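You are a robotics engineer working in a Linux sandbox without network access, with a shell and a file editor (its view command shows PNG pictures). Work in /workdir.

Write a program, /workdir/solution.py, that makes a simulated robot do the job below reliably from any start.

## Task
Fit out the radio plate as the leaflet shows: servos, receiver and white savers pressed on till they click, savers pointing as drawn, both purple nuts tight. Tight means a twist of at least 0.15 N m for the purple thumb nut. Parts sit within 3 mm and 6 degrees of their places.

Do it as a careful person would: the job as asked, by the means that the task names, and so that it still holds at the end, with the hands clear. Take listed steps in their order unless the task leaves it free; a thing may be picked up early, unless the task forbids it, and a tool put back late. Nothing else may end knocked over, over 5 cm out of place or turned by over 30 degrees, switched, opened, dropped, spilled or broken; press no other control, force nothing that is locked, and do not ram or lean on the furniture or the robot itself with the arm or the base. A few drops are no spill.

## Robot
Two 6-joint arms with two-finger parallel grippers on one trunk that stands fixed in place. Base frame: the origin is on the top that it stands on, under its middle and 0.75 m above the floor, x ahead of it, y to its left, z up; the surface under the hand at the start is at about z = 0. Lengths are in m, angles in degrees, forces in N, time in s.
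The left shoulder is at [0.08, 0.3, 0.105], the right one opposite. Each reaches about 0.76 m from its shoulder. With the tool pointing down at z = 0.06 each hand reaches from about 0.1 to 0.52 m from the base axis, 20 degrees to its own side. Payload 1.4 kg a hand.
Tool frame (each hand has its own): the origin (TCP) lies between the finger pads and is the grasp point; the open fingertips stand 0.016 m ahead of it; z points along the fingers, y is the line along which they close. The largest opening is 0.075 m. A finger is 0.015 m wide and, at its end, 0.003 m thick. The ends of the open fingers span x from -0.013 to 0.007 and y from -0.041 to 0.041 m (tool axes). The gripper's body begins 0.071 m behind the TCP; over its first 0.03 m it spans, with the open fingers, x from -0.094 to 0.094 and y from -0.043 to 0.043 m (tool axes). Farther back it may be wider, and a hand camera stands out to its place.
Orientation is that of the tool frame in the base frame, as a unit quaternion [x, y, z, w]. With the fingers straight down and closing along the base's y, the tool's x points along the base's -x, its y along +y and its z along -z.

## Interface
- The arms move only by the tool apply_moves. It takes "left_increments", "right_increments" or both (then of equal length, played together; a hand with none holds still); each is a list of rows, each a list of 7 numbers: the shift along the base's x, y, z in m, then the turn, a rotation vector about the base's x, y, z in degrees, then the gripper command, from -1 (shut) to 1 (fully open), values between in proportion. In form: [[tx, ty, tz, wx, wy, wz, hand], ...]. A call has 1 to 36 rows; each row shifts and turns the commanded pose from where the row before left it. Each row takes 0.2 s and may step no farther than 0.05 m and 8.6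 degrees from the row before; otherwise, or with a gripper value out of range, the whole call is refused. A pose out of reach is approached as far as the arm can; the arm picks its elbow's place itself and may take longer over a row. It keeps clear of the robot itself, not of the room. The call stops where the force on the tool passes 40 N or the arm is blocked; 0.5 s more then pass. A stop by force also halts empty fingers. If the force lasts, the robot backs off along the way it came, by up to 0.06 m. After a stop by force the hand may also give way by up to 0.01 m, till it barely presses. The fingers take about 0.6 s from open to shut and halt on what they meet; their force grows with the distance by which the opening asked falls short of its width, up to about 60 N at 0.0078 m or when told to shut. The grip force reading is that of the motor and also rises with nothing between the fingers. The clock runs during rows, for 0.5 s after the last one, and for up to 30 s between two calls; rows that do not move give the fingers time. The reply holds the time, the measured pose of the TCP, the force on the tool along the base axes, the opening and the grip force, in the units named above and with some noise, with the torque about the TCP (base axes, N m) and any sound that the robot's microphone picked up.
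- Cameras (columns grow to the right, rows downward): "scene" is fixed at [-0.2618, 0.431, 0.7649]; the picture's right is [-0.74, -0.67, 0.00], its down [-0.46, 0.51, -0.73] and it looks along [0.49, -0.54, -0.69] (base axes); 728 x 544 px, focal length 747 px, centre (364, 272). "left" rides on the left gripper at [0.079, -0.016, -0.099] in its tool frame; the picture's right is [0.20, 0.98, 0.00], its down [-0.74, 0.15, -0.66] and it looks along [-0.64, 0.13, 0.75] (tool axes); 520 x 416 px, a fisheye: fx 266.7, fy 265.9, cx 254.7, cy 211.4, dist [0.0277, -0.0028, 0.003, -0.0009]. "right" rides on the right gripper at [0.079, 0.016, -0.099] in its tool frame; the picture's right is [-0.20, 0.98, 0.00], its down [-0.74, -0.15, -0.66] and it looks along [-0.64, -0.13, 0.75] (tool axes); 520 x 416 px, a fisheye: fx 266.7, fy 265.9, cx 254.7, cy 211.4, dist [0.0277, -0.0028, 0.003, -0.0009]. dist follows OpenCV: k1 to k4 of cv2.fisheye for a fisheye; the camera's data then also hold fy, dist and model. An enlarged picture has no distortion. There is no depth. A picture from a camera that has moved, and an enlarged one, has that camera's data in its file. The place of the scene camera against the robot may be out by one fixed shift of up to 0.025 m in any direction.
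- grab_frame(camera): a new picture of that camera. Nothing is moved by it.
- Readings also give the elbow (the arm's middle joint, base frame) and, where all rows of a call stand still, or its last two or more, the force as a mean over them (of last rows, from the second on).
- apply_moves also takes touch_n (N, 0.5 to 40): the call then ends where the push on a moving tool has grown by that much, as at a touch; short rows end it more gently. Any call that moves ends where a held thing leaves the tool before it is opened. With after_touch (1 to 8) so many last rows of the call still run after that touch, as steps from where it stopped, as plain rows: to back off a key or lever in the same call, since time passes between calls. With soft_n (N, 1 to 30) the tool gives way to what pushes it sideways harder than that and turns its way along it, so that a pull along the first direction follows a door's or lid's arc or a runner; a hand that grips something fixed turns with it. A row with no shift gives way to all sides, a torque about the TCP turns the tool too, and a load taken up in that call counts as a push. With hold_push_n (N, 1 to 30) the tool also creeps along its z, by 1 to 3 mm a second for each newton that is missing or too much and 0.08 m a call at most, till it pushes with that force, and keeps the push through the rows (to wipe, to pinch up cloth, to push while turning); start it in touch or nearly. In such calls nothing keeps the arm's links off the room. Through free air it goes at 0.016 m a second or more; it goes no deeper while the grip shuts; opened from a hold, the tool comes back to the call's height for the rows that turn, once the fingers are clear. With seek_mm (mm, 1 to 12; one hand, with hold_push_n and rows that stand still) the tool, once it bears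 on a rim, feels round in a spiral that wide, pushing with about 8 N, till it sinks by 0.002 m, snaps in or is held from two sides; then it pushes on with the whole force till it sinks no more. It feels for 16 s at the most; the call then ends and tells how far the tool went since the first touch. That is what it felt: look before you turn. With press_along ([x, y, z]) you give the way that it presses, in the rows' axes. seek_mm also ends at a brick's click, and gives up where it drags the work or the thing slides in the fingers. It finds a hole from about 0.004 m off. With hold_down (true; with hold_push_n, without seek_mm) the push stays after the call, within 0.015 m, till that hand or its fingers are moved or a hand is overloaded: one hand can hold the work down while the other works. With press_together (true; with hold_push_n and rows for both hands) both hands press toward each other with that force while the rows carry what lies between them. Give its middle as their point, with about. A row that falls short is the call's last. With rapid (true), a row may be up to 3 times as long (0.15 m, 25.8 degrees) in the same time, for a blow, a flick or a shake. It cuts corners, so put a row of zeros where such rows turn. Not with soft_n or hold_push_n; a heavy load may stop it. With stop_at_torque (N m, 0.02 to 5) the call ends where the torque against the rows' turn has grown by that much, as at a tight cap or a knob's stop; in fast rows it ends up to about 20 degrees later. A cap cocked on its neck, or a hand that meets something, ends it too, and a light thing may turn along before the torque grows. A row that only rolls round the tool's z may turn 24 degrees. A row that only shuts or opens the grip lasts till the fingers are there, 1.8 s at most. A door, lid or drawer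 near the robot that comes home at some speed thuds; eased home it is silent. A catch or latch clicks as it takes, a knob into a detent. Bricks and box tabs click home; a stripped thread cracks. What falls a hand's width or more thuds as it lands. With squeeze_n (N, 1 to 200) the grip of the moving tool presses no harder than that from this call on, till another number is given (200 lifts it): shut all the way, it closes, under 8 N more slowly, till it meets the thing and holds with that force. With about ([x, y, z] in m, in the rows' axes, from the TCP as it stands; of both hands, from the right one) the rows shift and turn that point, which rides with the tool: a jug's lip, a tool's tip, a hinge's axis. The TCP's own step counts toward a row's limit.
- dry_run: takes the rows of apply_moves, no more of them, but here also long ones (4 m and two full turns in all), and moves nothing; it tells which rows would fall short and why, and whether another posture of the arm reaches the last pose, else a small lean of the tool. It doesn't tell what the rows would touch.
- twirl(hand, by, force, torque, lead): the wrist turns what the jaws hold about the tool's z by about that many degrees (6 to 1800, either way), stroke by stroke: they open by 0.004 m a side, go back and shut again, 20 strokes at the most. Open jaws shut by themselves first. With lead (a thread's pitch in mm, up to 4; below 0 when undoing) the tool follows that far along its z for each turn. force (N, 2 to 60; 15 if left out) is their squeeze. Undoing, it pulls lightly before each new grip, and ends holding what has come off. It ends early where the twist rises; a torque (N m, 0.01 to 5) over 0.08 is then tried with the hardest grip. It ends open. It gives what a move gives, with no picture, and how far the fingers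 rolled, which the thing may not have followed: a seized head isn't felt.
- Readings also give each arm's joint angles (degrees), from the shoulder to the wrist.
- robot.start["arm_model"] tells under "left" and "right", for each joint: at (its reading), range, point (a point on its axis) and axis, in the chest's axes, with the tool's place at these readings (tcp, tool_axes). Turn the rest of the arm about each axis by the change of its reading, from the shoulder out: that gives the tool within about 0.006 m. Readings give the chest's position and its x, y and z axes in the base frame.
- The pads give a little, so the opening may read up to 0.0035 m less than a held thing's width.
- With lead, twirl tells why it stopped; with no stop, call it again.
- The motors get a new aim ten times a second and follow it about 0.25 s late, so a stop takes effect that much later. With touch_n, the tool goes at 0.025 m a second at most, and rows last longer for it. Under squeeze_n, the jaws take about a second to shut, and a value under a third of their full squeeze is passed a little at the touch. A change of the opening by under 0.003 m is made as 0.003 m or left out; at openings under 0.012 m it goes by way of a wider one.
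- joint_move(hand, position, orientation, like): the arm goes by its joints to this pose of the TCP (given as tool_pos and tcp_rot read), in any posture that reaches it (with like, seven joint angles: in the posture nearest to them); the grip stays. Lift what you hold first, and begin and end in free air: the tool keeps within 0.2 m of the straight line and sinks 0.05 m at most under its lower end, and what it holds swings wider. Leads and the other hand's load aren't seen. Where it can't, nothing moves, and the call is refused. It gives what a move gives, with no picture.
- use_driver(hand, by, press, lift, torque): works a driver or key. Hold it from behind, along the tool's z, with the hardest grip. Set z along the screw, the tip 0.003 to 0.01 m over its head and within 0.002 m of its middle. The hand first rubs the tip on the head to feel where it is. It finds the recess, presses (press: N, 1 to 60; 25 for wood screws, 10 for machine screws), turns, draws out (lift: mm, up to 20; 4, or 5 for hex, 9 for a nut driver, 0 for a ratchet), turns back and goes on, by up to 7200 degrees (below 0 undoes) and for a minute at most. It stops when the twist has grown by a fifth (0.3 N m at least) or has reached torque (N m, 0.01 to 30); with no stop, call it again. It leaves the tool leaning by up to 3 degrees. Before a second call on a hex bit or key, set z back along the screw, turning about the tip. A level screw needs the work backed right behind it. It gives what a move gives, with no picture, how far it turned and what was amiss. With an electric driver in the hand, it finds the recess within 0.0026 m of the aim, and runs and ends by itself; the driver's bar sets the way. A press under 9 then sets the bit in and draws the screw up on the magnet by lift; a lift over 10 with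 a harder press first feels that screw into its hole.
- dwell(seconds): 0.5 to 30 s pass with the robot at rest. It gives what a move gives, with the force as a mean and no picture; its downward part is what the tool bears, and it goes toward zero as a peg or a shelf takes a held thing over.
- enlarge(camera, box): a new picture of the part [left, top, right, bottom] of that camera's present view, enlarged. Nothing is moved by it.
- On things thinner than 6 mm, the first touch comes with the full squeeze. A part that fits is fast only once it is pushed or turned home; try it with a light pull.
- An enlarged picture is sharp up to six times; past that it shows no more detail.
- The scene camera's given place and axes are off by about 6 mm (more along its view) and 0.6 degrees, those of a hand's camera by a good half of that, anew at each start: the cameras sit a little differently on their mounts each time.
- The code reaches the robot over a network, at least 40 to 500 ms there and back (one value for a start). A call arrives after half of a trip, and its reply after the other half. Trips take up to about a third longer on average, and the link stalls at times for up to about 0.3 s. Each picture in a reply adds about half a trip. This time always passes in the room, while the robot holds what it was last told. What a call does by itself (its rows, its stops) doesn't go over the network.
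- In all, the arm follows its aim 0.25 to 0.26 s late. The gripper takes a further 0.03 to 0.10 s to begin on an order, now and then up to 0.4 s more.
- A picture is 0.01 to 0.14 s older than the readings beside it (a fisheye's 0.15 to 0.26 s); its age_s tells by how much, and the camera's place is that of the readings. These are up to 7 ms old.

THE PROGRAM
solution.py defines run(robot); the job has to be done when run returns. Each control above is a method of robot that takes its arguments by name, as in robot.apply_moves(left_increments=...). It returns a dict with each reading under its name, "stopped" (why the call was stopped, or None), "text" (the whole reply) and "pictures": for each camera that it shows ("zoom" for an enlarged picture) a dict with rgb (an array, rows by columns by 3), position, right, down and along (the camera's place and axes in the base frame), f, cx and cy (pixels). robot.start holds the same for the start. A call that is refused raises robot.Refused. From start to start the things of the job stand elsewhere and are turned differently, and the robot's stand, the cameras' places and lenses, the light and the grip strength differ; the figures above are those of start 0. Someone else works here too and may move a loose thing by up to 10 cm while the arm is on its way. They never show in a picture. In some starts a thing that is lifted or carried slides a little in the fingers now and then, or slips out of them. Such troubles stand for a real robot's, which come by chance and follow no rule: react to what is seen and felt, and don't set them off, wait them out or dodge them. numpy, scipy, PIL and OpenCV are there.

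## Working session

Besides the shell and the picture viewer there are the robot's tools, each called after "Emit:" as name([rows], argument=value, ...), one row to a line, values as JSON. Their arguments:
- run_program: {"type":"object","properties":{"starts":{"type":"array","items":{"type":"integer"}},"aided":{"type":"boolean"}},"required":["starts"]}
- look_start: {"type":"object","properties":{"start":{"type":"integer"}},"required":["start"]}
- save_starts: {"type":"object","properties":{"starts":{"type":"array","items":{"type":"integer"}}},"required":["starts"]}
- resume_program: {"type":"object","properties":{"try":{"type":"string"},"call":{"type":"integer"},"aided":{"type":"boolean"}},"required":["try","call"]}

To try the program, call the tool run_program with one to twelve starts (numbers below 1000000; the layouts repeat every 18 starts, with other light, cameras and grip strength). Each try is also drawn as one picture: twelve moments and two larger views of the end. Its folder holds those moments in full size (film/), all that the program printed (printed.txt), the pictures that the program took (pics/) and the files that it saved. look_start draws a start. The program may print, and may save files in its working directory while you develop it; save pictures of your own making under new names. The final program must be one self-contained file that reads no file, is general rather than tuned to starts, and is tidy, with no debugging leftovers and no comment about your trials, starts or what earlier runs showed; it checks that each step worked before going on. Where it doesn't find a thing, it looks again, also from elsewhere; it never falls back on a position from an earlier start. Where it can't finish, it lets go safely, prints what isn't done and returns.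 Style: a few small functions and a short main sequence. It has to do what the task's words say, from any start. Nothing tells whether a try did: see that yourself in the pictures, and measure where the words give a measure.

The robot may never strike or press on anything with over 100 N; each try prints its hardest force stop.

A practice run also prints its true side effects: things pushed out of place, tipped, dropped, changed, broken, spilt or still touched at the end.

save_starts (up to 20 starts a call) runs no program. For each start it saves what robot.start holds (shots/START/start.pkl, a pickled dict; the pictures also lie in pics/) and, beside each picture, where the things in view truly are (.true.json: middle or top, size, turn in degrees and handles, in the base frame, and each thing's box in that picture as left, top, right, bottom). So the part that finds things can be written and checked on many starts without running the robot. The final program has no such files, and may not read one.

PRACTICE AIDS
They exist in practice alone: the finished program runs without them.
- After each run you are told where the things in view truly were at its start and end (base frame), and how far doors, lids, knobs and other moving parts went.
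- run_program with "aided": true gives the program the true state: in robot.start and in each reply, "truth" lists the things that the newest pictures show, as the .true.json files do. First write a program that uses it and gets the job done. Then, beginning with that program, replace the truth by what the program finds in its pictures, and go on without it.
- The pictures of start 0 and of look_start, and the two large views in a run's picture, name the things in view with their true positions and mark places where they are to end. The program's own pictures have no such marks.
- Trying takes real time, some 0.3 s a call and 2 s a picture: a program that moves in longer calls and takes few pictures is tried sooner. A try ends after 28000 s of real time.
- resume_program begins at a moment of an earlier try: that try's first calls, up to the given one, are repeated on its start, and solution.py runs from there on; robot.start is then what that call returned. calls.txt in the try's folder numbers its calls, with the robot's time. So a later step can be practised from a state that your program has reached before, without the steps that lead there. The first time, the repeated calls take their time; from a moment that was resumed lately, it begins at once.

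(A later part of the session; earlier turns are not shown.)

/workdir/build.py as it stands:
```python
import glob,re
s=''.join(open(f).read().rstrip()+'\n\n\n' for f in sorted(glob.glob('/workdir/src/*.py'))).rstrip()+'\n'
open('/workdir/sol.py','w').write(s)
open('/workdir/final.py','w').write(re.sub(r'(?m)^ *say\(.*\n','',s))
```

```bash
cd /workdir; python3 build.py; sed -n 1,520p final.py
```

```text
"""Fits out the radio plate: servos, receiver, battery, bar, thumb nuts and servo savers.

Models of the parts are matched to the edges in enlarged pictures. The plate serves to calibrate
the arms, and every part is measured in the fingers, against the plate, before it is put in.
"""
from contextlib import suppress
from copy import copy
from functools import cached_property, lru_cache
from itertools import product

import cv2
import numpy as np
from scipy.linalg import block_diag
from scipy.ndimage import distance_transform_edt, median_filter
from scipy.spatial import ConvexHull
from scipy.spatial.distance import cdist
from scipy.spatial.transform import Rotation

MM, DEG = 0.001, np.pi / 180
X, Y, Z = np.eye(3)


class Setback(Exception):
    """A step did not work out; the part in question is looked for and tried again."""


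# ---------------------------------------------------------------- poses

def turn(vector):
    return cv2.Rodrigues(np.asarray(vector, float))[0]


def pose(place=(0, 0, 0), axes=np.eye(3)):
    T = np.eye(4)
    T[:3, :3], T[:3, 3] = axes, place
    return T


def flat(x, y, yaw=0.0, z=0.0):
    return pose((x, y, z), turn(yaw * Z))


def inv(T):
    return pose(-T[:3, :3].T @ T[:3, 3], T[:3, :3].T)


def put(T, points):
    return np.asarray(points) @ T[:3, :3].T + T[:3, 3]


def gap(A, B):
    """The shift and the turn that take pose A to pose B."""
    return np.r_[B[:3, 3] - A[:3, 3], Rotation.from_matrix(B[:3, :3] @ A[:3, :3].T).as_rotvec()]


def nudge(T, step):
    return pose(T[:3, 3] + step[:3], turn(step[3:]) @ T[:3, :3])


def raised(T, height):
    return pose(T[:3, 3] + height * Z, T[:3, :3])


def turned(T, vector, about):
    return pose(about, turn(vector)) @ pose(-np.asarray(about)) @ T


def norm(vectors):
    return np.linalg.norm(vectors, axis=-1)


def unit(vectors):
    return vectors / (norm(vectors)[..., None] + 1e-12)


def trust(shift_mm, turn_deg):
    """Information matrix of a pose that is known to within these standard deviations."""
    return np.diag(np.r_[np.ones(3) * shift_mm * MM, np.ones(3) * turn_deg * DEG] ** -2.0)


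# ---------------------------------------------------------------- kinematics

FOOT = np.array([0.06, 0.3, 0.105])
JOINT_RANGE = np.radians([[-145, 145], [-88, 118], [22, 175], [-88, 88], [2, 178], [-118, 118]])
SHOULDER, UPPER_ARM, FOREARM, WRIST = 0.02, 0.264, np.array([0.245, 0, 0.06]), 0.074
WRIST_TO_TCP = np.array([-0.044, 0, -0.1663])
DOWN = np.diag([-1.0, 1, -1])


def linkage(foot, q):
    """Pose of the tool, and a point on each joint's axis with that axis."""
    base = turn(q[0] * Z)
    upper = base @ turn(q[1] * Y)
    fore = upper @ turn((q[2] - np.pi / 2) * Y)
    wrist = fore @ turn((q[3] - np.pi / 2) * Y)
    hand = wrist @ turn((np.pi / 2 - q[4]) * X) @ turn(-q[5] * Z)
    points = np.cumsum([foot, SHOULDER * base[:, 0], UPPER_ARM * upper[:, 2], fore @ FOREARM,
                        -WRIST * wrist[:, 2], np.zeros(3)], axis=0)
    axes = np.array([Z, base[:, 1], base[:, 1], base[:, 1], -wrist[:, 0], -hand[:, 2]])
    return pose(points[5] + hand @ WRIST_TO_TCP, hand @ DOWN), points, axes


def tool_at(foot, q):
    return linkage(foot, q)[0]


def jacobian(foot, q):
    T, points, axes = linkage(foot, q)
    return np.vstack([np.cross(axes, T[:3, 3] - points).T, axes.T])


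def joints_for(foot, T):
    """Joint angles for a tool pose; out of reach, the elbow comes out straight and so out of range."""
    hand = T[:3, :3] @ DOWN
    centre = T[:3, 3] - hand @ WRIST_TO_TCP - foot
    swing = np.arctan2(centre[1], centre[0])
    M = turn(-swing * Z) @ hand
    pitch = np.arctan2(M[0, 2], M[2, 2])
    out = np.hypot(centre[0], centre[1]) - SHOULDER + WRIST * np.sin(pitch)
    up = centre[2] + WRIST * np.cos(pitch)
    a, b, d = UPPER_ARM, np.hypot(FOREARM[0], FOREARM[2]), np.hypot(out, up)
    at_shoulder, at_elbow, sideways = np.arccos(np.clip(
        [(a * a + d * d - b * b) / (2 * a * d), (a * a + b * b - d * d) / (2 * a * b), -M[1, 2]], -1, 1))
    shoulder = np.arctan2(out, up) - at_shoulder
    elbow = np.pi - at_elbow + np.arctan2(FOREARM[2], FOREARM[0])
    return np.array([swing, shoulder, elbow, pitch + np.pi - shoulder - elbow, sideways,
                     -np.arctan2(M[1, 0], M[1, 1])])


# ---------------------------------------------------------------- models (sizes in mm)

def rectangle(x, y, half_x, half_y):
    return np.array([x, y]) + np.array([[-1, -1], [1, -1], [1, 1], [-1, 1]]) * [half_x, half_y]


def circle(x, y, radius, count=48, start=0.0, end=None):
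    a = np.linspace(start, 2 * np.pi if end is None else end, count, endpoint=end is not None)
    return np.c_[x + radius * np.cos(a), y + radius * np.sin(a)]


class Shape:
    """Convex solids, and points along their edges, each with its direction, its two faces and its rounding."""

    def __init__(self, spacing):
        self.spacing, self.axes = spacing, np.eye(3)
        self.corners, self.planes, self.edges = [], [], np.zeros((0, 15))

    def line(self, a, b, face, other_face, crease, weight, radius=0.0):
        length = norm(np.subtract(b, a))
        count = max(1, int(np.ceil(length / self.spacing - 0.3)))
        points = np.linspace(a, b, 2 * count + 1)[1::2] @ self.axes.T * MM
        rest = np.r_[(np.array([np.subtract(b, a) / length, face, other_face]) @ self.axes.T).ravel(),
                     crease / (1 + 3 * abs(radius)), weight * min(1, length / count / self.spacing), radius * MM]
        self.edges = np.vstack([self.edges, np.c_[points, np.tile(rest, (count, 1))]])

    def rim(self, outline, z, weight, up=1, out=1, radius=0.0):
        for a, b in zip(outline, np.roll(outline, -1, 0)) if weight else ():
            along = unit(b - a)
            self.line([*a, z], [*b, z], up * Z, [out * along[1], -out * along[0], 0], True, weight, radius)
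        return self

    def loft(self, low, high, weight, creases=True, radius=0.0):
        """The solid between two outlines in space, with the edges that join them."""
        faces = unit(np.cross(np.roll(high, -1, 0) - low, high - np.roll(low, -1, 0)))
        faces *= np.sign(faces[0] @ (low[0] - low.mean(0)))
        for a, b, face, other in zip(low, high, faces, np.roll(faces, 1, 0)):
            self.line(a, b, face, other, creases and face @ other < 0.5, weight, radius)
        every = max(1, len(low) // 16)
        self.corners.append(np.vstack([low[::every], high[::every]]) @ self.axes.T * MM)
        self.planes.append(np.unique(ConvexHull(self.corners[-1]).equations.round(7), axis=0))
        return faces

    def prism(self, outline, bottom, top, weights=(1, 1, 1), radius=0.0):
        """The weights are those of the top, foot and side edges."""
        self.rim(outline, top, weights[0], radius=radius).rim(outline, bottom, weights[1], up=-1, radius=radius)
        self.loft(*(np.c_[outline, np.full(len(outline), z)] for z in (bottom, top)), weights[2], radius=radius)
        return self

    @property
    def hull(self):
        return np.vstack(self.corners)

    @property
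    def middle(self):
        return (self.hull.min(0) + self.hull.max(0)) / 2


DECK, STUD_TOP = 42.0, 90.0


def plate_shape():
    shape = Shape(2.5).prism(rectangle(0, 0, 100, 48), 0, 10, (0.5, 0.2, 0.3), 0.5)
    shape.prism(rectangle(0, 0, 96, 43.9), DECK - 2, DECK, (1, 0, 0))
    for x in (-74, -30):
        shape.rim(rectangle(x, 0, 10.3, 20.35), DECK, 0.5, out=-1)
    for x, half_x, half_y, top in ((14, 16.5, 21.5, 49.5), (66, 18.2, 29.7, 52.5)):
        shape.prism(rectangle(x, 0, half_x, half_y), DECK, top, (1.5, 1.5, 1.5))
    for y in (-35, 35):
        shape.prism(circle(66, y, 2.55, 24), DECK, STUD_TOP, (0, 0, 1))
    return shape


def servo_shape():
    shape = Shape(1.0).prism(rectangle(0, 0, 10, 20), 0.3, 38, radius=0.7)
    for y in (-23, 23):
        shape.prism(rectangle(0, y, 9.5, 4), 26, 28.5, radius=0.6)
    shape.prism(circle(0, -10, 6.6), 38, 40, (0.7, 0, 0.7))
    shape.prism(circle(0, -10, 2.8, 24), 40, 43.8, (2, 1, 2), 0.3)
    return shape.rim(rectangle(0, 10.1, 9.75, 6.15), 38, 1.5)


def receiver_shape():
    shape = Shape(1.0).prism(rectangle(0, 0, 13, 18), 0, 17, radius=1.4)
    return shape.rim(rectangle(0, 11.3, 10, 4.2), 17.2, 2)


def battery_shape():
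    shape = Shape(1.2)
    shape.axes = turn(np.pi / 2 * X)
    corners = [circle(x, z, 7.5, 8, k * np.pi / 2, (k + 1) * np.pi / 2)
               for k, (x, z) in enumerate(np.roll(rectangle(0, 14.5, 7, 7), 2, 0))]
    return shape.prism(np.vstack(corners), -26, 26, radius=0.3)


def bar_shape():
    shape = Shape(1.2).prism(rectangle(0, 0, 9, 44), 0, 8, radius=1.0)
    for y in (-35, 35):
        shape.rim(circle(0, y, 2.85, 24), 8, 3, out=-1).rim(circle(0, y, 2.85, 24), 0, 3, up=-1, out=-1)
    return shape


def nut_shape():
    shape = Shape(0.8).prism(circle(0, 0, 12.45), 4.3, 15, radius=1.2).prism(circle(0, 0, 6.5), 0, 4.3, (0, 1, 1))
    return shape.rim(circle(0, 0, 2.8, 24), 15, 3, out=-1).rim(circle(0, 0, 2.8, 24), 0, 3, up=-1, out=-1)


def saver_shape():
    shape = Shape(0.7).prism(circle(0, 0, 7.55), 0, 11.2, radius=0.2)
    shape.prism(np.vstack([circle(0, -21, 3, 9, np.pi, 2 * np.pi), [[4.5, -5], [-4.5, -5]]]), 0, 3.2, radius=0.3)
    for y in (-13, -17, -21):
        shape.rim(circle(0, y, 0.87, 8), 3.2, 2, out=-1)
    return shape.rim(circle(0, 0, 2.37, 24), 12, 2, out=-1)


FINGERTIP = 16 * MM
FINGER_SECTIONS = ((16, 5.2, -7, 0.1, 2.9), (-10.9, 5.3, -26.8, 0.1, 7.6), (-40, 5.6, -57.5, 3.1, 19.5),
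                   (-71, 6, -90, 3.1, 28))  # z, front, back, inner and outer face


def finger_sections(opening, sign):
    return [np.array([[x, sign * (opening / MM / 2 + y), z]
                      for x, y in ((front, inner), (front, outer), (back, outer), (back, inner))])
            for z, front, back, inner, outer in FINGER_SECTIONS]


def fingers_shape(opening):
    shape = Shape(1.0)
    for sign in (1, -1):
        tip, middle, root, _ = finger_sections(opening, sign)
        faces = shape.loft(tip, middle, 1, creases=False)
        shape.loft(middle, root, 0.7, creases=False)
        for a, b, face in zip(tip, np.roll(tip, -1, 0), faces):
            shape.line(a, b, face, Z, False, 3)
    return shape


PLATE = plate_shape()


# ---------------------------------------------------------------- matching models to pictures

def given_pose(picture):
    u, _, v = np.linalg.svd(np.c_[picture["right"], picture["down"], picture["along"]])
    return pose(picture["position"], u @ v)


class View:
    """A picture with its lens and the camera's pose."""

    def __init__(self, picture, camera_pose):
        self.rgb, self.pose = picture["rgb"], camera_pose
        self.focal = np.array([picture["f"], picture.get("fy", picture["f"])])
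        self.centre = np.array([picture["cx"], picture["cy"]])
        self.size = np.array(self.rgb.shape[1::-1])
        self.fisheye = np.r_[picture["dist"][::-1], 1] if picture.get("model") == "fisheye" else None
        self.edge_maps = {}

    @cached_property
    def tones(self):
        """Lightness, redness and blueness."""
        root = np.sqrt(cv2.GaussianBlur(self.rgb.astype(np.float32), (0, 0), 0.9) + 6)
        red, green, blue, light = *root.transpose(2, 0, 1), root.mean(2)
        return np.dstack([light, 18 * (red - green) / light, 18 * (blue - (red + green) / 2) / light])

    @cached_property
    def colour(self):
        """Hue and strength of colour as a complex number, made up for what bright light washes out."""
        return (self.tones[..., 1] + 1j * self.tones[..., 2]) / (16.4 - self.tones[..., 0].clip(8)) ** 0.42

    @property
    def eye(self):
        return self.pose[:3, 3]

    def pixels(self, points):
        local = (np.asarray(points) - self.eye) @ self.pose[:3, :3]
        if self.fisheye is None:
            return local[..., :2] / np.maximum(local[..., 2:], 1e-6) * self.focal + self.centre
        angle = np.arctan2(norm(local[..., :2]), local[..., 2])[..., None]
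        return unit(local[..., :2]) * angle * np.polyval(self.fisheye, angle ** 2) * self.focal + self.centre

    def ray(self, pixel):
        off = (np.asarray(pixel) - self.centre) / self.focal
        if self.fisheye is None:
            return self.pose[:3, :3] @ unit(np.r_[off, 1])
        angle = norm(off)
        for _ in range(5):
            angle = norm(off) / np.polyval(self.fisheye, angle ** 2)
        return self.pose[:3, :3] @ np.r_[unit(off) * np.sin(angle), np.cos(angle)]

    def on_level(self, pixel, z):
        ray = self.ray(pixel)
        return self.eye + ray / max(ray[2] / (z - self.eye[2]), 0.1)

    def inside(self, pixels):
        return np.all((pixels > 3) & (pixels < self.size - 4), axis=-1)

    def overlooks(self, points):
        """Whether these points on the table are seen steeply enough."""
        return norm((points - self.eye)[..., :2]) < 2 * self.eye[2]

    def sample(self, image, points, outside):
        """The image's values where these points show."""
        pixels = self.pixels(points)
        column, row = np.moveaxis(pixels.round().clip(0, self.size - 1).astype(int), -1, 0)
        return np.where(self.inside(pixels), image[row, column], outside)

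    def edge_map(self, scale):
        """For twelve directions, how clearly an edge runs across each, at a coarser scale."""
        if scale not in self.edge_maps:
            small = cv2.resize(cv2.GaussianBlur(self.tones, (0, 0), 0.5 * scale), None, fx=1 / scale, fy=1 / scale,
                               interpolation=cv2.INTER_AREA)
            gx, gy = cv2.Sobel(small, -1, 1, 0) / 8, cv2.Sobel(small, -1, 0, 1) / 8
            maps = np.array([norm(gx * np.cos(a) + gy * np.sin(a)) for a in np.arange(12) * np.pi / 12], np.float32)
            maps = np.maximum(maps - 0.7 * np.roll(maps, 6, 0), 0)
            self.edge_maps[scale] = maps / (maps + 0.6)
        return self.edge_maps[scale]


def hidden(points, eye, shape):
    """Which points the shape's solids hide from the eye, all in the shape's frame."""
    result = np.zeros(len(points), bool)
    for planes in shape.planes:
        rate = (eye - points) @ planes[:, :3].T + 1e-12
        crossing = -(points @ planes[:, :3].T + planes[:, 3]) / rate
        result |= np.where(rate < 0, crossing, 0).max(1).clip(0) < np.where(rate > 0, crossing, 1).min(1).clip(None, 1)
    return result


def visible_edges(shape, T, view, screens=()):
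    """Points on the edges that show: their places, pixels, directions in the picture, and weights."""
    eye, edges = put(inv(T), view.eye), shape.edges
    facing = [((eye - edges[:, :3]) * edges[:, k:k + 3]).sum(1) > 0 for k in (6, 9)]
    outline = facing[0] != facing[1]
    weights = edges[:, 13] * np.where(outline, 1, 0.5 * (facing[0] & facing[1]) * edges[:, 12])
    edges, outline, weights = edges[weights > 0], outline[weights > 0, None], weights[weights > 0]
    outward = (edges[:, 6:9] + edges[:, 9:12]) / (1 + (edges[:, 6:9] * edges[:, 9:12]).sum(1))[:, None]
    grazing = np.cross(edges[:, 3:6], eye - edges[:, :3])
    bulge = unit(np.where(outline, grazing * np.sign((grazing * outward).sum(1))[:, None], outward))
    points = put(T, edges[:, :3] + edges[:, 14:] * (bulge - outward))
    pixels = view.pixels(points)
    keep = view.inside(pixels) & ~hidden(edges[:, :3] + outward * 0.25 * MM, eye, shape)
    for screen, screen_pose in screens:
        keep &= ~hidden(put(inv(screen_pose), points), put(inv(screen_pose), view.eye), screen)
    along = unit(view.pixels(points + 1e-4 * edges[:, 3:6] @ T[:3, :3].T) - pixels)
    return points[keep], pixels[keep], along[keep], weights[keep]


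def nearest_edges(view, pixels, along, spread):
    """How far across each expected edge the picture's edge lies, and how clear that is."""
    reach = int(2.5 * spread) + 3
    steps = np.arange(-reach, reach + 1.0)
    line = pixels[:, None] + steps[:, None] * (along[:, None, ::-1] * [-1, 1])
    profile = sum(cv2.remap(view.tones, (line + k * along[:, None]).astype(np.float32), None, cv2.INTER_LINEAR,
                            borderMode=cv2.BORDER_REPLICATE) for k in (-1.5, 0, 1.5)) / 3
    slope = norm(profile[:, 2:] - profile[:, :-2]) / 2
    before, here, after = slope[:, :-2], slope[:, 1:-1], slope[:, 2:]
    clear = np.where((here >= before) & (here > after), here ** 2 / (here ** 2 + 0.13), 0)
    offsets = steps[2:-2] + np.clip(0.5 * (before - after) / np.minimum(before - 2 * here + after, -1e-6), -0.5, 0.5)
    best = np.arange(len(pixels)), (clear * np.exp(-0.5 * (steps[2:-2] / spread) ** 2)).argmax(1)
    return offsets[best], clear[best]


class Match:
    """A model's pose, drawn to the edges of pictures from `start`; `prior` tells how well `expected` is known."""

    def __init__(self, sightings, start, prior, expected=None, screens=(), spreads=(7, 4.5, 3, 2, 1.4, 1.2, 1.2)):
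        self.pose, self.score, self.support, self.info = start, 0.0, 0.0, prior
        for spread in spreads:
            rows = [self.compare(shape, view, screens, spread) for shape, view in sightings]
            slopes, offsets, clear, weights = (np.concatenate(column) for column in zip(*rows))
            if weights.sum() < 8:
                self.score = 0.0
                return
            pull, step = prior @ gap(self.pose, start if expected is None else expected), np.zeros(6)
            for _ in range(5):
                w = weights * clear / (1 + ((offsets - slopes @ step) / (0.6 * spread)) ** 2) ** 2 / (1.5 * spread) ** 2
                self.info = slopes.T @ (slopes * w[:, None]) + prior
                step = np.linalg.solve(self.info, slopes.T @ (w * offsets) + pull)
            self.pose, self.support = nudge(self.pose, step), weights.sum()
            self.score = (weights * clear * np.exp(-0.5 * (offsets - slopes @ step) ** 2)).sum() / self.support

    @property
    def merit(self):
        """The score, which counts for less where little of the model is in sight."""
        return self.score * min(1, self.support / 110)

    def compare(self, shape, view, screens, spread):
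        points, pixels, along, weights = visible_edges(shape, self.pose, view, screens)
        if not len(points):
            return np.zeros((0, 6)), weights, weights, weights
        across = along[:, ::-1] * [-1, 1]
        slopes = np.stack([((view.pixels(points + 1e-5 * axis) - pixels) * across).sum(1) / 1e-5 for axis in (X, Y, Z)], 1)
        offsets, clear = nearest_edges(view, pixels, along, spread)
        return np.c_[slopes, np.cross(points - self.pose[:3, 3], slopes)], offsets, clear, weights


def best_of(matches):
    return max(matches, key=lambda match: match.score)


def slide(shape, T, view, reach, scale, screens=()):
    """Slides the model's edges over the picture: the best overlap, and the pixel where its middle then lies."""
    _, pixels, along, weights = visible_edges(shape, T, view, screens)
    middle, maps, r = view.pixels(put(T, shape.middle)), view.edge_map(scale), int(reach / scale) + 1
    if weights.sum() < 8:
        return 0.0, middle
    directions = np.round(np.arctan2(along[:, 0], -along[:, 1]) / np.pi * 12).astype(int) % 12
    cells, index = np.unique(np.c_[directions, ((pixels + 0.5) / scale).astype(int)], axis=0, return_inverse=True)
    total = np.zeros((2 * r + 1, 2 * r + 1), np.float32)
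    for (direction, x, y), weight in zip(cells, np.bincount(index.ravel(), weights)):
        window = maps[direction, max(0, y - r):y + r + 1, max(0, x - r):x + r + 1]
        total[max(0, r - y):, max(0, r - x):][:window.shape[0], :window.shape[1]] += weight * window
    y, x = np.unravel_index(total.argmax(), total.shape)
    return total[y, x] / (weights.sum() + 10), middle + (np.array([x, y]) - r) * scale


def recognise(shape, guesses, view, reach, prior, screens=(), expected=None, finalists=4):
    """The best match among guessed poses, each of which may be off sideways by `reach` metres."""
    pixels_per_metre = view.focal[0] / norm(put(guesses[0], shape.middle) - view.eye)
    scale = int(np.clip(pixels_per_metre * np.ptp(shape.hull, axis=0).max() / 45, 1, 6))
    ranked = []
    for T in guesses:
        overlap, pixel = slide(shape, T, view, reach * pixels_per_metre, scale, screens)
        middle = put(T, shape.middle)
        ranked.append((overlap, pose(view.on_level(pixel, middle[2]) - middle) @ T))
    ranked.sort(key=lambda entry: -entry[0])
    return best_of(Match([(shape, view)], T, prior, expected, screens) for _, T in ranked[:finalists])


# ---------------------------------------------------------------- telling things by their colour

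HUES = {"wood": (-62, 20, 0), "blue": (119, 25, 0.6), "purple": (35, 30, 0.9), "red": (-31, 10, 2.2),
        "orange": (-55, 11, 3.7), "yellow": (-82, 15, 3.3), "green": (-150, 35, 0.5)}  # hue, leeway, least strength


def surroundings(image):
    small = cv2.resize(image.astype(np.float32), None, fx=0.25, fy=0.25, interpolation=cv2.INTER_AREA)
    return cv2.resize(median_filter(small, 13), image.shape[::-1])


def coloured(view, name):
    light, blueness, strength = view.tones[..., 0], view.tones[..., 2], np.abs(view.colour)
    if name == "white":
        return (blueness > 0.55 * surroundings(blueness)) & (light > surroundings(light))
    hue, leeway, least = HUES[name]
    strong = strength > (1.4 * surroundings(strength)).clip(0.7 * least, least)
    return strong & (np.abs(np.angle(view.colour * np.exp(-1j * hue * DEG))) < leeway * DEG)


def wood_in(view, table_points):
    """The pixels that are coloured as the table is at these points."""
    light, colour = view.tones[..., 0], view.colour
    samples = view.sample(colour, table_points, 0)[view.sample(coloured(view, "wood"), table_points, False)]
    if len(samples) < 500:
        return np.zeros(light.shape, bool)
    ratio = colour / np.percentile(np.abs(samples), 60) / np.exp(1j * np.median(np.angle(samples)))
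    return (np.abs(np.angle(ratio)) < 14 * DEG) & (np.abs(ratio) > 0.7) & (np.abs(ratio) < 1.45 + (light - 13.5).clip(0) / 2)


def patches(view, wood, colour, shape):
    """Places on the table where a patch of the colour and about the shape's size lies amid wood, the likeliest first."""
    mask = cv2.morphologyEx(coloured(view, colour).astype(np.uint8), cv2.MORPH_CLOSE, np.ones((3, 3)))
    count, labels, stats, middles = cv2.connectedComponentsWithStats(mask)
    area, found = ConvexHull(shape.hull).area / 4, []
    for k in np.flatnonzero(stats[1:, 4] > 12) + 1:
        place = view.on_level(middles[k], 0.01)
        pixels_per_metre = view.focal[0] / norm(place - view.eye)
        size = stats[k, 4] / pixels_per_metre ** 2 / area
        if 0.15 < size < 2 and -0.05 < place[0] < 0.7 and abs(place[1]) < 0.8 and view.overlooks(place):
            distance = cv2.distanceTransform((labels != k).astype(np.uint8), cv2.DIST_L2, 3) / pixels_per_metre
            amid_wood = wood[(distance > 6 * MM) & (distance < 14 * MM)].mean()
            found += [(amid_wood * min(size, 1 / size), place)] * int(amid_wood > (0.55 if colour == "white" else 0.3))
    return [place for _, place in sorted(found, key=lambda entry: -entry[0])]


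# ---------------------------------------------------------------- cameras and arms

FULL_OPENING = 0.075
JOINT_PLAY = np.radians([[-0.42, -1.4, -1.25, -0.6, -0.65, -0.58], [0.42, 0.95, 0.55, 0.95, 0.75, 0.6]])
GIVE = np.array([2.5, 8, 6, 4, 4, 4])
STIFFNESS = np.array([80, 80, 80, 18, 15, 10])  # N m for each radian


def between(a, b):
    """Evenly spaced joint angles from a (left out) to b."""
    return list(np.linspace(a, b, int(np.abs((b - a) / np.radians([4, 4, 4, 5, 5, 7])).max()) + 2)[1:])


class Camera:
    """Its place is `mount` from where it is carried; `screens` are things that hide some of its view."""
```

```bash
cd /workdir; sed -n 520,1020p final.py
```

```text
    """Its place is `mount` from where it is carried; `screens` are things that hide some of its view."""
    tool, screens = np.eye(4), []

    def __init__(self, robot, name):
        self.robot, self.name, self.lens = robot, name, robot.start["pictures"][name]
        self.mount = given_pose(self.lens)

    def picture(self):
        return View(self.robot.grab_frame(camera=self.name)["pictures"][self.name], self.tool @ self.mount)

    def zoom(self, points, margin):
        """An enlarged picture of these points and `margin` metres around them."""
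        whole = View(self.lens, self.tool @ self.mount)
        pixels = whole.pixels(points).clip(0, whole.size - 1)
        half = np.ptp(pixels, axis=0).max() / 2 + margin * whole.focal[0] / norm(np.mean(points, axis=0) - whole.eye)
        half = np.clip(half, 42, whole.size[1] / 2 - 1)
        middle = ((pixels.min(0) + pixels.max(0)) / 2).clip(half, whole.size - 1 - half)
        reply = self.robot.enlarge(camera=self.name, box=[int(v) for v in (*middle - half, *middle + half)])
        return View(reply["pictures"]["zoom"], whole.pose)


class Arm(Camera):
    """Works in true poses: the offsets of its foot and joints are allowed for, and so is their friction."""

    def __init__(self, robot, side):
        super().__init__(robot, side)
        self.reply, self.outward = robot.start, 1 if side == "left" else -1
        self.foot = self.given_foot = FOOT * [1, self.outward, 1]
        self.offsets, self.joint_play, self.opening, self.clicks = np.zeros(6), JOINT_PLAY.copy(), FULL_OPENING, 0
        self.aim = self.read_pose = self.pose_in(robot.start)
        self.mount = inv(self.read_pose) @ self.mount
        self.parked, self.calibrated, self.carry = True, False, None

    def pose_in(self, reply):
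        return pose(reply[self.name + "_tool_pos"], Rotation.from_quat(reply[self.name + "_tcp_rot"]).as_matrix())

    def call(self, control, **arguments):
        self.reply = getattr(self.robot, control)(**arguments)
        heard = " ".join(line for line in self.reply["text"].splitlines() if line.startswith("heard"))
        self.clicks += heard.count("snap") - heard.count("pop")
        self.read_pose = self.pose_in(self.reply)
        return self.reply

    @property
    def joints(self):
        return joints_for(self.given_foot, self.read_pose) + self.offsets

    @property
    def command(self):
        return joints_for(self.given_foot, self.aim) + self.offsets

    @property
    def tool(self):
        return tool_at(self.foot, self.joints)

    @property
    def width(self):
        return self.reply[self.name + "_width"]

    @property
    def screens(self):
        return [(fingers_shape(self.width), self.tool)]

    def first_doubt(self):
        """Covariance of the joints' and the foot's offsets: at the start the tool is about where it is read."""
        causes = np.block([[3 * DEG * np.eye(6), np.zeros((6, 3))],
                           [-3 * DEG * jacobian(self.foot, self.joints)[:3], 5 * MM * np.eye(3)]])
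        return causes @ causes.T

    def reaches(self, T, margin=4 * DEG):
        """Joint angles for a tool pose, or None."""
        q = joints_for(self.foot, T)
        read = q - self.offsets
        return q if np.all((read > JOINT_RANGE[:, 0] + margin) & (read < JOINT_RANGE[:, 1] - margin)) else None

    def play(self, rows, **options):
        """Plays rows of steps; tells whether all of them ran."""
        grip = 2 * self.opening / FULL_OPENING - 1
        reply = self.call("apply_moves", **{self.name + "_increments": [[*row, grip] for row in rows]}, **options)
        complete = not reply["stopped"] and "out of reach" not in reply["text"]
        if not complete:
            self.relax()
        return complete

    def relax(self):
        """Makes the pose that the arm is in its command, after the robot has changed that by itself."""
        self.aim = self.read_pose
        with suppress(self.robot.Refused):
            self.call("joint_move", hand=self.name, position=list(self.aim[:3, 3]),
                      orientation=list(Rotation.from_matrix(self.aim[:3, :3]).as_quat()),
                      like=list(self.reply[self.name + "_joint angles"]))

    def send(self, commands, **options):
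        """Plays joint commands; tells whether all of them ran."""
        rows = []
        for q in commands:
            step = gap(self.aim, tool_at(self.given_foot, np.clip(q - self.offsets, *(JOINT_RANGE + [DEG, -DEG]).T)))
            count = int(max(norm(step[:3]) / 0.045, norm(step[3:]) / (8 * DEG))) + 1
            rows += [np.r_[step[:3], step[3:] / DEG] / count] * count
            self.aim = nudge(self.aim, step)
        return all(self.play(rows[first:first + 36], **options) for first in range(0, len(rows), 36))

    def follow(self, path, **options):
        """Moves through true joint angles. A joint first gives a little, then slips, so its command leads it."""
        q = self.joints
        lead = self.command - q
        low, high = np.minimum(self.joint_play[0], lead), np.maximum(self.joint_play[1], lead)
        commands = []
        for step in np.diff([q, *path], axis=0):
            if np.abs(step).max() > DEG:
                low, high = self.joint_play
            q, lead = q + step, np.clip(lead + GIVE * step, low, high)
            commands.append(q + lead)
        return self.send(commands + commands[-1:] * 3, **options)

    def glide(self, T, pace=6 * MM, **options):
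        """Moves the tool in a straight line."""
        start = self.tool
        step = gap(start, T)
        count = int(max(norm(step[:3]) / pace, norm(step[3:]) / (3 * DEG))) + 1
        return self.follow([joints_for(self.foot, nudge(start, step * (k + 1) / count)) for k in range(count)], **options)

    def land(self, T, tolerance, tries=6):
        """Comes down on T with a short run-up of every joint, learning their play, till it is near enough sideways."""
        q = joints_for(self.foot, T)
        run_up = np.linalg.solve(jacobian(self.foot, q), [0, 0, -10 * MM, 0, 0, 0])
        run_up[[0, 1, 4, 5]] = np.maximum(run_up[[0, 1, 4, 5]], 0) + DEG
        way = (run_up > 0).astype(int), np.arange(6)
        for attempt in range(tries):
            back = run_up + np.sign(run_up) * np.ptp(JOINT_PLAY, axis=0)
            if not self.send([q + self.joint_play[way] - back * k for k in (1, 1, 0.8, 0.6, 0.4, 0.3, 0.2, 0.1, 0.05, 0, 0)]):
                raise Setback("a move was cut short")
            if norm(gap(self.tool, T)[:3]) > 0.02:
                break
            self.joint_play[way] += 0.6 * np.clip(q - self.joints, -0.6 * DEG, 0.6 * DEG)
            self.joint_play = self.joint_play.clip(JOINT_PLAY - 0.8 * DEG, JOINT_PLAY + 0.8 * DEG)
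            if norm(gap(self.tool, T)[:3] * [1, 1, 0.35]) < tolerance * (1 + 0.12 * attempt):
                return
        if norm(gap(self.tool, T)[:3] * [1, 1, 0.5]) > 5 * MM:
            raise Setback("something is in the way")

    def press(self, force):
        """Pushes straight down for a moment: each joint is led by as much as its share of the force bends it."""
        rest, lead = self.command, -jacobian(self.foot, self.joints)[2] * force / STIFFNESS
        self.send([rest + lead * share for share in (0.25, 0.5, 0.75, 1, 1, 1, 1, 1, 0.6, 0.3, 0, 0)])

    def grip(self, opening, **options):
        self.opening = min(opening, FULL_OPENING)
        self.play(np.zeros((3, 6)), **options)


    def find_mount(self):
        """Finds how the camera sits on the hand from the outline of the fingers."""
        sightings = []
        for opening in (0.015, 0.042, FULL_OPENING):
            self.grip(opening)
            shape = fingers_shape(self.width)
            view = self.zoom(put(self.tool, shape.hull[shape.hull[:, 2] > -0.02]), 8 * MM)
            view.pose = self.mount
            sightings.append((shape, view))
        shape, view = sightings[0]
        guesses = [pose(self.mount[:3, 2] * depth * MM) for depth in (-10, -5, 0, 5, 10)]
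        starts = [recognise(shape, [T], view, 10 * MM, trust(4, 0.3)).pose for T in guesses]
        self.mount = inv(best_of(Match(sightings, T, trust(4, 0.3), np.eye(4)) for T in starts).pose) @ self.mount


# ---------------------------------------------------------------- keeping clear of things

CELL, GRID_START, GRID_SIZE = 2 * MM, np.array([-0.3, -0.9]), np.array([560, 850])
GRID = np.dstack([*np.meshgrid(*(GRID_START[k] + CELL * np.arange(GRID_SIZE[k]) for k in (0, 1)), indexing="ij"),
                  np.zeros(GRID_SIZE)])
TRUNK = Shape(1e3).prism(circle(0, 0, 50, 16), 0, 110).prism(circle(0, 0, 32, 16), 0, 800)
PEDESTAL = Shape(1e3).prism(circle(0, 0, 40, 16), -105, 45)
HAND_BODY = MM * np.array([*product(np.linspace(-94, 6, 6), np.linspace(-45, 45, 5), [-71]),
                           *product((78, 100), (-30, 0, 30), (-94, -120)),
                           *((x, y, z) for x, y in circle(-44, 0, 40, 8) for z in (-120, -190))])

HOUSING = np.c_[circle(0, 0, 0.045, 8), np.full(8, -0.025)]
PARKED = np.radians([0, -12, 95, 75, 90, 0])


def cells(points):
    return tuple(((points[:, :2] - GRID_START) / CELL).round().astype(int).clip(0, GRID_SIZE - 1).T)


def disc(radius):
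    return cv2.getStructuringElement(cv2.MORPH_ELLIPSE, (2 * round(radius / CELL) + 1,) * 2)


def height_map(things):
    heights = np.zeros(GRID_SIZE, np.float32)
    for top, corners in sorted(((put(T, c)[:, 2].max(), put(T, c)) for shape, T in things for c in shape.corners),
                               key=lambda entry: entry[0]):
        cv2.fillConvexPoly(heights, cv2.convexHull(np.int32(cells(corners)[::-1]).T.copy()), float(top))
    return heights


@lru_cache
def hand_points(opening):
    points = [HAND_BODY]
    for sections in (finger_sections(opening, sign) for sign in (1, -1)):
        points += [np.linspace(a, b, 6).reshape(-1, 3) * MM for a, b in zip(sections, sections[1:])]
    return np.vstack(points)


SHELL = np.vstack([hand_points(FULL_OPENING)[len(HAND_BODY):],
                   MM * np.array([*product((-83, -44, -5), (-62, 0, 62), [-71])])])


def spheres_round(q):
    """Spheres that hold the left arm in a posture."""
    T, joints, _ = linkage(FOOT, q)
    stops = np.c_[[*joints[1:5], put(T, [0, 0, -0.1]), put(T, [-0.01, 0, -0.02])], [0.045, 0.05, 0.06, 0.06, 0.11, 0.06]]
    return np.vstack([np.linspace(a, b, 6) for a, b in zip(stops, stops[1:])])


PARKED_ARM = spheres_round(PARKED)


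def core_of(joints):
    """Points through an arm's foot and upper arm."""
    return np.array([joints[0] - 0.06 * Z, *np.linspace(joints[1], joints[2], 9)])


PARKED_CORE, CORE_RADII = core_of(linkage(FOOT, PARKED)[1]), np.array([0.047, 0.049, *[0.04] * 8])


def room_from_robot(arm, q):
    """How far the hand is from both feet and upper arms by the readings; near zero the robot holds it back."""
    T, joints, _ = linkage(arm.given_foot, q - arm.offsets)
    cores = put(inv(T), [*core_of(joints), *PARKED_CORE * [1, -arm.outward, 1]])
    to_camera = norm(cores - [0.084, -0.024 * arm.outward, -0.109]) - 0.016
    return (np.minimum(cdist(SHELL, cores).min(0), to_camera) - np.r_[CORE_RADII, CORE_RADII + 0.018]).min()


class Obstacles:
    """Known things as a height map. What is not seen to be bare table counts as a heap that may be there."""

    def __init__(self, things, bare):
        self.known = height_map(things)
        self.solid = np.where(self.known > 0, self.known, -0.008)
        self.near = cv2.dilate(self.known, disc(12 * MM)) + 12 * MM
        depth = distance_transform_edt(~bare, sampling=(0.3 * CELL, CELL))
        self.unseen = np.where(depth > 0, 0.03 + depth + depth ** 2 / 0.01, 0)
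        self.room = distance_transform_edt(bare & (self.known == 0), sampling=CELL)

    def risk(self, arm, q, points):
        """How deep the arm, with these points in the tool's frame, is in known things, and how risky it stands."""
        T, joints, axes = linkage(arm.foot, q)
        points = put(T, points)
        room = cdist(points, np.linspace(joints[1], joints[2], 14)).min() - 0.031
        if room < 0.09 or T[1, 3] * arm.outward < -0.05:
            room = min(room, room_from_robot(arm, q))
        points = np.vstack([points, *(HOUSING + at for at in (joints[2], joints[3], joints[4] - 0.07 * axes[4]))])
        room = min(room, (cdist(points * [1, -arm.outward, 1], PARKED_ARM[:, :3]) - PARKED_ARM[:, 3]).min())
        at, height = cells(points), points[:, 2]
        unseen = self.unseen[cells(np.maximum(points, [0.14, -9, -9]))]
        return (max((self.solid[at] - height).max(), 0.005 - room),
                (self.near[at] - height).clip(0).sum() / 0.2 + (unseen - height).clip(0, 0.15).sum() / 0.025
                + max(0, 0.025 - room) / 0.005)


def lifted(arm, q, height):
    """Joint angles that bring the tool up to a height, leaning it outward as far as that takes."""
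    T = tool_at(arm.foot, q)
    T = raised(T, max(0, height - T[2, 3]))
    for lean, pull in product(range(0, 50, 5), (0, 0.02, 0.05)):
        swing = turn(q[0] * Z)
        higher = arm.reaches(pose(T[:3, 3] - pull * swing[:, 0], turn(-lean * DEG * swing[:, 1]) @ T[:3, :3]))
        if higher is not None:
            return higher
    return q


def route(arm, goal, obstacles, points):
    """The least risky of a few ways to the goal: direct, lifted, and by way of a posture over the work."""
    start, ways = arm.joints, []
    for height in (0, 0.09, 0.13, 0.17, 0.22):
        first, last = lifted(arm, start, height), lifted(arm, goal, height)
        ways.append([first, last])
        for swing in ((first[0] + last[0]) / 2, -0.5 * arm.outward):
            hub = np.r_[swing, 0, 85 * DEG, 70 * DEG, 90 * DEG]
            ways.append([first, np.r_[hub, first[5]], np.r_[hub, last[5]], last])
            ways.append([first, np.r_[hub, (first[5] + last[5]) / 2], last])

    def path(way):
        stops = [start, *way, goal]
        return [q for a, b in zip(stops, stops[1:]) if np.abs(a - b).max() > 0.1 * DEG for q in [*between(a, b), b]]

    def cost(steps):
        depth, risk = np.array([obstacles.risk(arm, q, points) for q in steps]).T
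        return (depth.clip(0) / MM).sum() + risk.sum() + 0.02 * len(steps)

    return min((path(way) or [goal] for way in ways), key=cost)


# ---------------------------------------------------------------- the parts and how they can be held

UPRIGHT = np.eye(4)
ROLLS = [turned(UPRIGHT, k * np.pi / 2 * Y, 14.5 * MM * Z) for k in (1, -1, 2)]
PRINTED_AREA = np.dstack([*np.meshgrid(np.arange(-6, 6, 0.25), np.arange(-23, 23, 0.25)), np.full((184, 48), 29)]) * MM
STEEP_TILTS = (0, -15, 15, -30, 30, -40, 40, -45, 45)
ON_ITS_SIDE = [pose((-way * 19 * MM, 0, 10 * MM), turn(way * np.pi / 2 * Y)) for way in (1, -1)]


class Grasp:
    """A pose of the tool in a part's frame. The fingertips straddle `point` and stay `floor` above the table."""

    def __init__(self, rest, point, heading, tilt, width, floor):
        axes = turn(heading * DEG * Z) @ turn(tilt * DEG * Y) @ DOWN
        tip = np.r_[put(rest, np.array(point) * MM)[:2], (floor + 6 * abs(np.sin(tilt * DEG))) * MM]
        self.pose = inv(rest) @ pose(tip - axes @ [-MM, 0, FINGERTIP], axes)
        self.rest, self.tilt, self.width, self.drawback = rest, tilt, width * MM, 0.0
        self.opening = min(self.width + 16 * MM, FULL_OPENING)


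def grasps(rest, point, headings, width, floor, tilts=(0, -12, 12, -24, 24)):
    return [Grasp(rest, point, heading, tilt, width, floor) for heading in headings for tilt in tilts]


class Part:
    """It is fitted with one of `holds`; `spares` only serve to move it about on the table.

    `symmetry` counts the turns at which it looks the same; `entry` is how far it goes down into its place.
    Besides upright it can lie in `rests`, and in `rolls`, which only its print tells from upright."""

    def __init__(self, name, shape, holds, spares, symmetry, entry, rests=(), rolls=(), clicks=False):
        self.name, self.shape, self.symmetry = name, shape, symmetry
        self.grasps, self.fitting_grasps = holds + spares, [grasp for grasp in holds if abs(grasp.tilt) <= 12]
        self.entry, self.clicks = entry * MM, clicks
        self.rests, self.unlike_rests, self.rolls = [UPRIGHT, *rests, *rolls], [UPRIGHT, *rests], rolls
        self.colour, self.radius = name.split()[0], norm(shape.hull - shape.middle).max()
        self.pose = self.place = None

    def discourage(self, grasp, amount):
        """Adds to the drawback of a grasp and of those like it."""
        for other in self.grasps:
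            other.drawback += amount * max(0, 1 - norm(gap(grasp.pose, other.pose) / np.repeat([0.04, 50 * DEG], 3)))

    def twins(self, T):
        return [T @ flat(0, 0, 2 * np.pi * k / self.symmetry) for k in range(self.symmetry)]

    def lyings(self, spot, rests=None, step=12):
        """The ways in which it may lie with its middle over a spot on the table."""
        rests = rests or self.unlike_rests
        return [flat(*spot[:2], yaw * DEG) @ pose(-put(rest, self.shape.middle) * [1, 1, 0]) @ rest
                for rest in rests for yaw in range(0, 360 // (self.symmetry if len(rests) == 1 else 1), step)]

    def rolled_as_printed(self, T, view):
        """The roll of T that has the print where it shows, or else out of sight, on a side rather than below."""
        def likelihood(rolled):
            points = put(rolled, PRINTED_AREA)
            if unit(view.eye - points.mean((0, 1))) @ rolled[:3, 2] < 0.4:
                return 0.015 + 0.001 * round(rolled[2, 2])
            light = view.sample(view.tones[..., 0], points, 1).astype(np.float32)
            return (cv2.morphologyEx(light, cv2.MORPH_BLACKHAT, np.ones((9, 9))) > 0.03 * light).mean()

        return max((T @ roll for roll in (UPRIGHT, *self.rolls)), key=likelihood) if self.rolls else T

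    @property
    def middle(self):
        return put(self.pose, self.shape.middle)

    def rest_of(self, T):
        return max(self.rests, key=lambda rest: rest[2, :3] @ T[2, :3])

    def levelled(self, T):
        """The nearest pose in which the part lies level."""
        M = T[:3, :3] @ self.rest_of(T)[:3, :3].T
        axes = turn(np.arctan2(M[1, 0] - M[0, 1], M[0, 0] + M[1, 1]) * Z) @ self.rest_of(T)[:3, :3]
        return pose(put(T, self.shape.middle) - axes @ self.shape.middle, axes)


def servo(colour):
    holds, spares = grasps(UPRIGHT, (0, 2, 0), (90, 270), 20, 29.5), []
    for rest in ON_ITS_SIDE:
        spares += grasps(rest, (0, 0, 27.1), (0, 180), 54, 2.5, STEEP_TILTS)
        spares += grasps(rest, (0, 12, 19), (90, 270), 38, 4)
        spares += grasps(rest, (0, 0, 12), [180 * (rest[0, 2] > 0)], 40, 4, (0, -12, 12))
    return Part(colour + " servo", servo_shape(), holds, spares, 1, 25.5, ON_ITS_SIDE, clicks=True)


def receiver():
    holds = grasps(UPRIGHT, (0, 0, 0), (90, 270), 26, 9.5) + grasps(UPRIGHT, (0, 0, 0), (0, 180), 36, 9.5)
    return Part("green receiver", receiver_shape(), holds, [], 1, 6, clicks=True)


def battery():
    holds, spares = grasps(UPRIGHT, (0, 0, 0), (90, 270), 29, 12.5), []
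    for rest in (UPRIGHT, *ROLLS):
        spares += grasps(rest, (0, 0, 14.5), (0, 180), 52, 8, STEEP_TILTS)
        spares += [grasp for y in (-14, 14) for grasp in grasps(rest, (0, y, 14.5), (90, 270), 29, 10, (0, -24, 24))]
    return Part("orange battery", battery_shape(), holds, spares, 2, 9, rolls=ROLLS)


def bar():
    holds = grasps(UPRIGHT, (0, 0, 0), (90, 270), 18, 1.5)
    spares = [grasp for y in (-33, -18, 18, 33) for grasp in grasps(UPRIGHT, (0, y, 0), (90, 270), 18, 2)]
    return Part("yellow bar", bar_shape(), holds, spares, 2, 17.5)


def nut():
    return Part("purple nut", nut_shape(), grasps(UPRIGHT, (0, 0, 0), range(0, 360, 30), 24, 5), [], 12, 9.5)


def saver():
    """With its arm pointing at the camera, it is hard to tell how far away it is."""
    holds = grasps(UPRIGHT, (0, 0, 0), range(0, 360, 30), 15, 4.5)
    part = Part("white saver", saver_shape(), holds, [], 1, 5.5, clicks=True)
    for heading, amount in ((90, 8), (270, 3)):
        part.discourage(Grasp(UPRIGHT, (0, 0, 0), heading, 0, 15, 4.5), amount)
    return part


def in_plate(x, y, z):
    return pose(np.array([x, y, z]) * MM)


# ---------------------------------------------------------------- choosing grasps

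REGRASP_COST = 10.0
SLANTS = ((0, 0, 0), (10, 5, 0), (10, 0, -10), (10, 0, 10), (20, 10, 0), (22, 0, -20), (22, 0, 20))  # cost, lean, twist


def stance_cost(arm, T, grasp, obstacles, lift):
    """What speaks against holding the tool at T and `lift` above it; infinite if that cannot be done."""
    low = arm.reaches(T) if T[2, 2] < -0.6 else None
    high = None if low is None else arm.reaches(raised(T, lift))
    if high is None:
        return np.inf
    depth, risk = obstacles.risk(arm, low, hand_points(grasp.opening))
    depth = max(depth, 0.005 - room_from_robot(arm, high))
    slack = np.minimum([low, high] - JOINT_RANGE[:, 0], JOINT_RANGE[:, 1] - [low, high]).min(0)
    strain = (1 - slack / np.radians([15, 15, 25, 15, 15, 15])).clip(0).sum()
    cost = risk + 3 * strain + 5 * (1 + T[2, 2]) + 2 * (not arm.calibrated)
    return cost if depth <= 0 else cost + 40 + 5 * depth / MM if depth < 0.01 else np.inf


def askew(arm, T, lean, twist):
    """The tool pose leaned about the fingertips, so that the arm need not stretch as far, and twisted about them."""
    tip = put(T, FINGERTIP * Z)
    return turned(turned(T, twist * DEG * Z, tip), lean * DEG * unit(np.cross(tip - arm.foot, Z)), tip)


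def best_pick(arm, part, grasp, obstacles):
    """Cost, lean and twist of a pick; where the hand has no room to stand square, the fingers square the part up."""
    best = np.inf, 0, 0
    for extra, lean, twist in SLANTS if grasp.rest is part.rest_of(part.pose) else ():
        if extra < best[0] and (grasp.width < 0.03 or not twist):
            T = askew(arm, part.pose @ grasp.pose, lean, twist)
            best = min(best, (extra + stance_cost(arm, T, grasp, obstacles, 0.03), lean, twist))
    return best


def free_spots(obstacles, part, count=8):
    """Places on the table with room for a part, some way apart."""
    spots = np.array(list(product(np.arange(0.16, 0.42, 0.02), np.arange(-0.5, 0.2, 0.02), [0])))
    room, chosen = obstacles.room[cells(spots)], []
    for spot in spots[np.argsort(-room)][np.sort(-room) < -part.radius - 0.006]:
        if all(norm(spot - other) > 0.07 for other in chosen):
            chosen.append(spot)
    return chosen[:count]


def plan(arms, part, goal, obstacles):
    """The first move of the best way to the goal, with stops on the table to turn the part or change hands.

    Gives the arm, the grasp, its lean and twist, and where to take the part (None for the goal)."""
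    holds = list(product(arms, part.grasps))
    drawbacks = np.array([grasp.drawback for _, grasp in holds])
    picks = np.array([best_pick(arm, part, grasp, obstacles) for arm, grasp in holds])
    endings = np.full(len(holds), np.inf)
    for k, (arm, grasp) in enumerate(holds):
        for T in part.twins(goal) if grasp in part.fitting_grasps else ():
            cost = stance_cost(arm, T @ grasp.pose, grasp, obstacles, part.entry + 0.015) + abs(grasp.tilt) / 4
            endings[k] = min(endings[k], cost)
    onward, stops = endings, [None] * len(holds)
    if (picks[:, 0] + drawbacks + endings).min() > REGRASP_COST:
        now = part.rest_of(part.pose)
        rests = [rest for rest in part.rests if rest is now or rest[2, 2] > now[2, 2] + 0.5]
        places = [T for spot in free_spots(obstacles, part) for T in part.lyings(spot, rests, 15)]
        there = np.array([[stance_cost(arm, T @ grasp.pose, grasp, obstacles, 0.03) for arm, grasp in holds]
                          for T in places])
        made_for = np.array([[grasp.rest is part.rest_of(T) for _, grasp in holds] for T in places])
        for _ in range(3 if places else 0):
            by_stop = there + np.where(made_for, there + drawbacks + onward, np.inf).min(1)[:, None] + REGRASP_COST
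            onward = np.minimum(endings, by_stop.min(0))
            stops = [None if end <= cost else places[k] for end, cost, k in zip(endings, by_stop.min(0), by_stop.argmin(0))]
    totals = picks[:, 0] + drawbacks + onward
    if not np.isfinite(totals.min()):
        raise Setback("no way to take it to its place")
    return *holds[totals.argmin()], picks[totals.argmin(), 1:], stops[totals.argmin()]


# ---------------------------------------------------------------- the bench: what is known, and how to look

FROM_AFAR, ON_TABLE = trust((6, 6, 0.5), (0.8, 0.8, 8)), trust((6, 6, 3), (0.8, 0.8, 8))
IN_HAND = trust((4, 0.5, 4), (1.5, 6, 1.5))
IN_FRONT = (np.abs(GRID[..., 0] - 0.25) < 0.17) & (np.abs(GRID[..., 1]) < 0.35)
VIEWING_RANGE = np.radians([[-95, -35, 55, 0, 0, -10], [40, 35, 135, 0, 0, 10]])
LOOKOUTS = ((0.38, 0.08), (0.38, 0.3), (0.14, 0.1), (0.3, -0.04), (0.25, 0.45))  # ahead, and out to the arm's side
```

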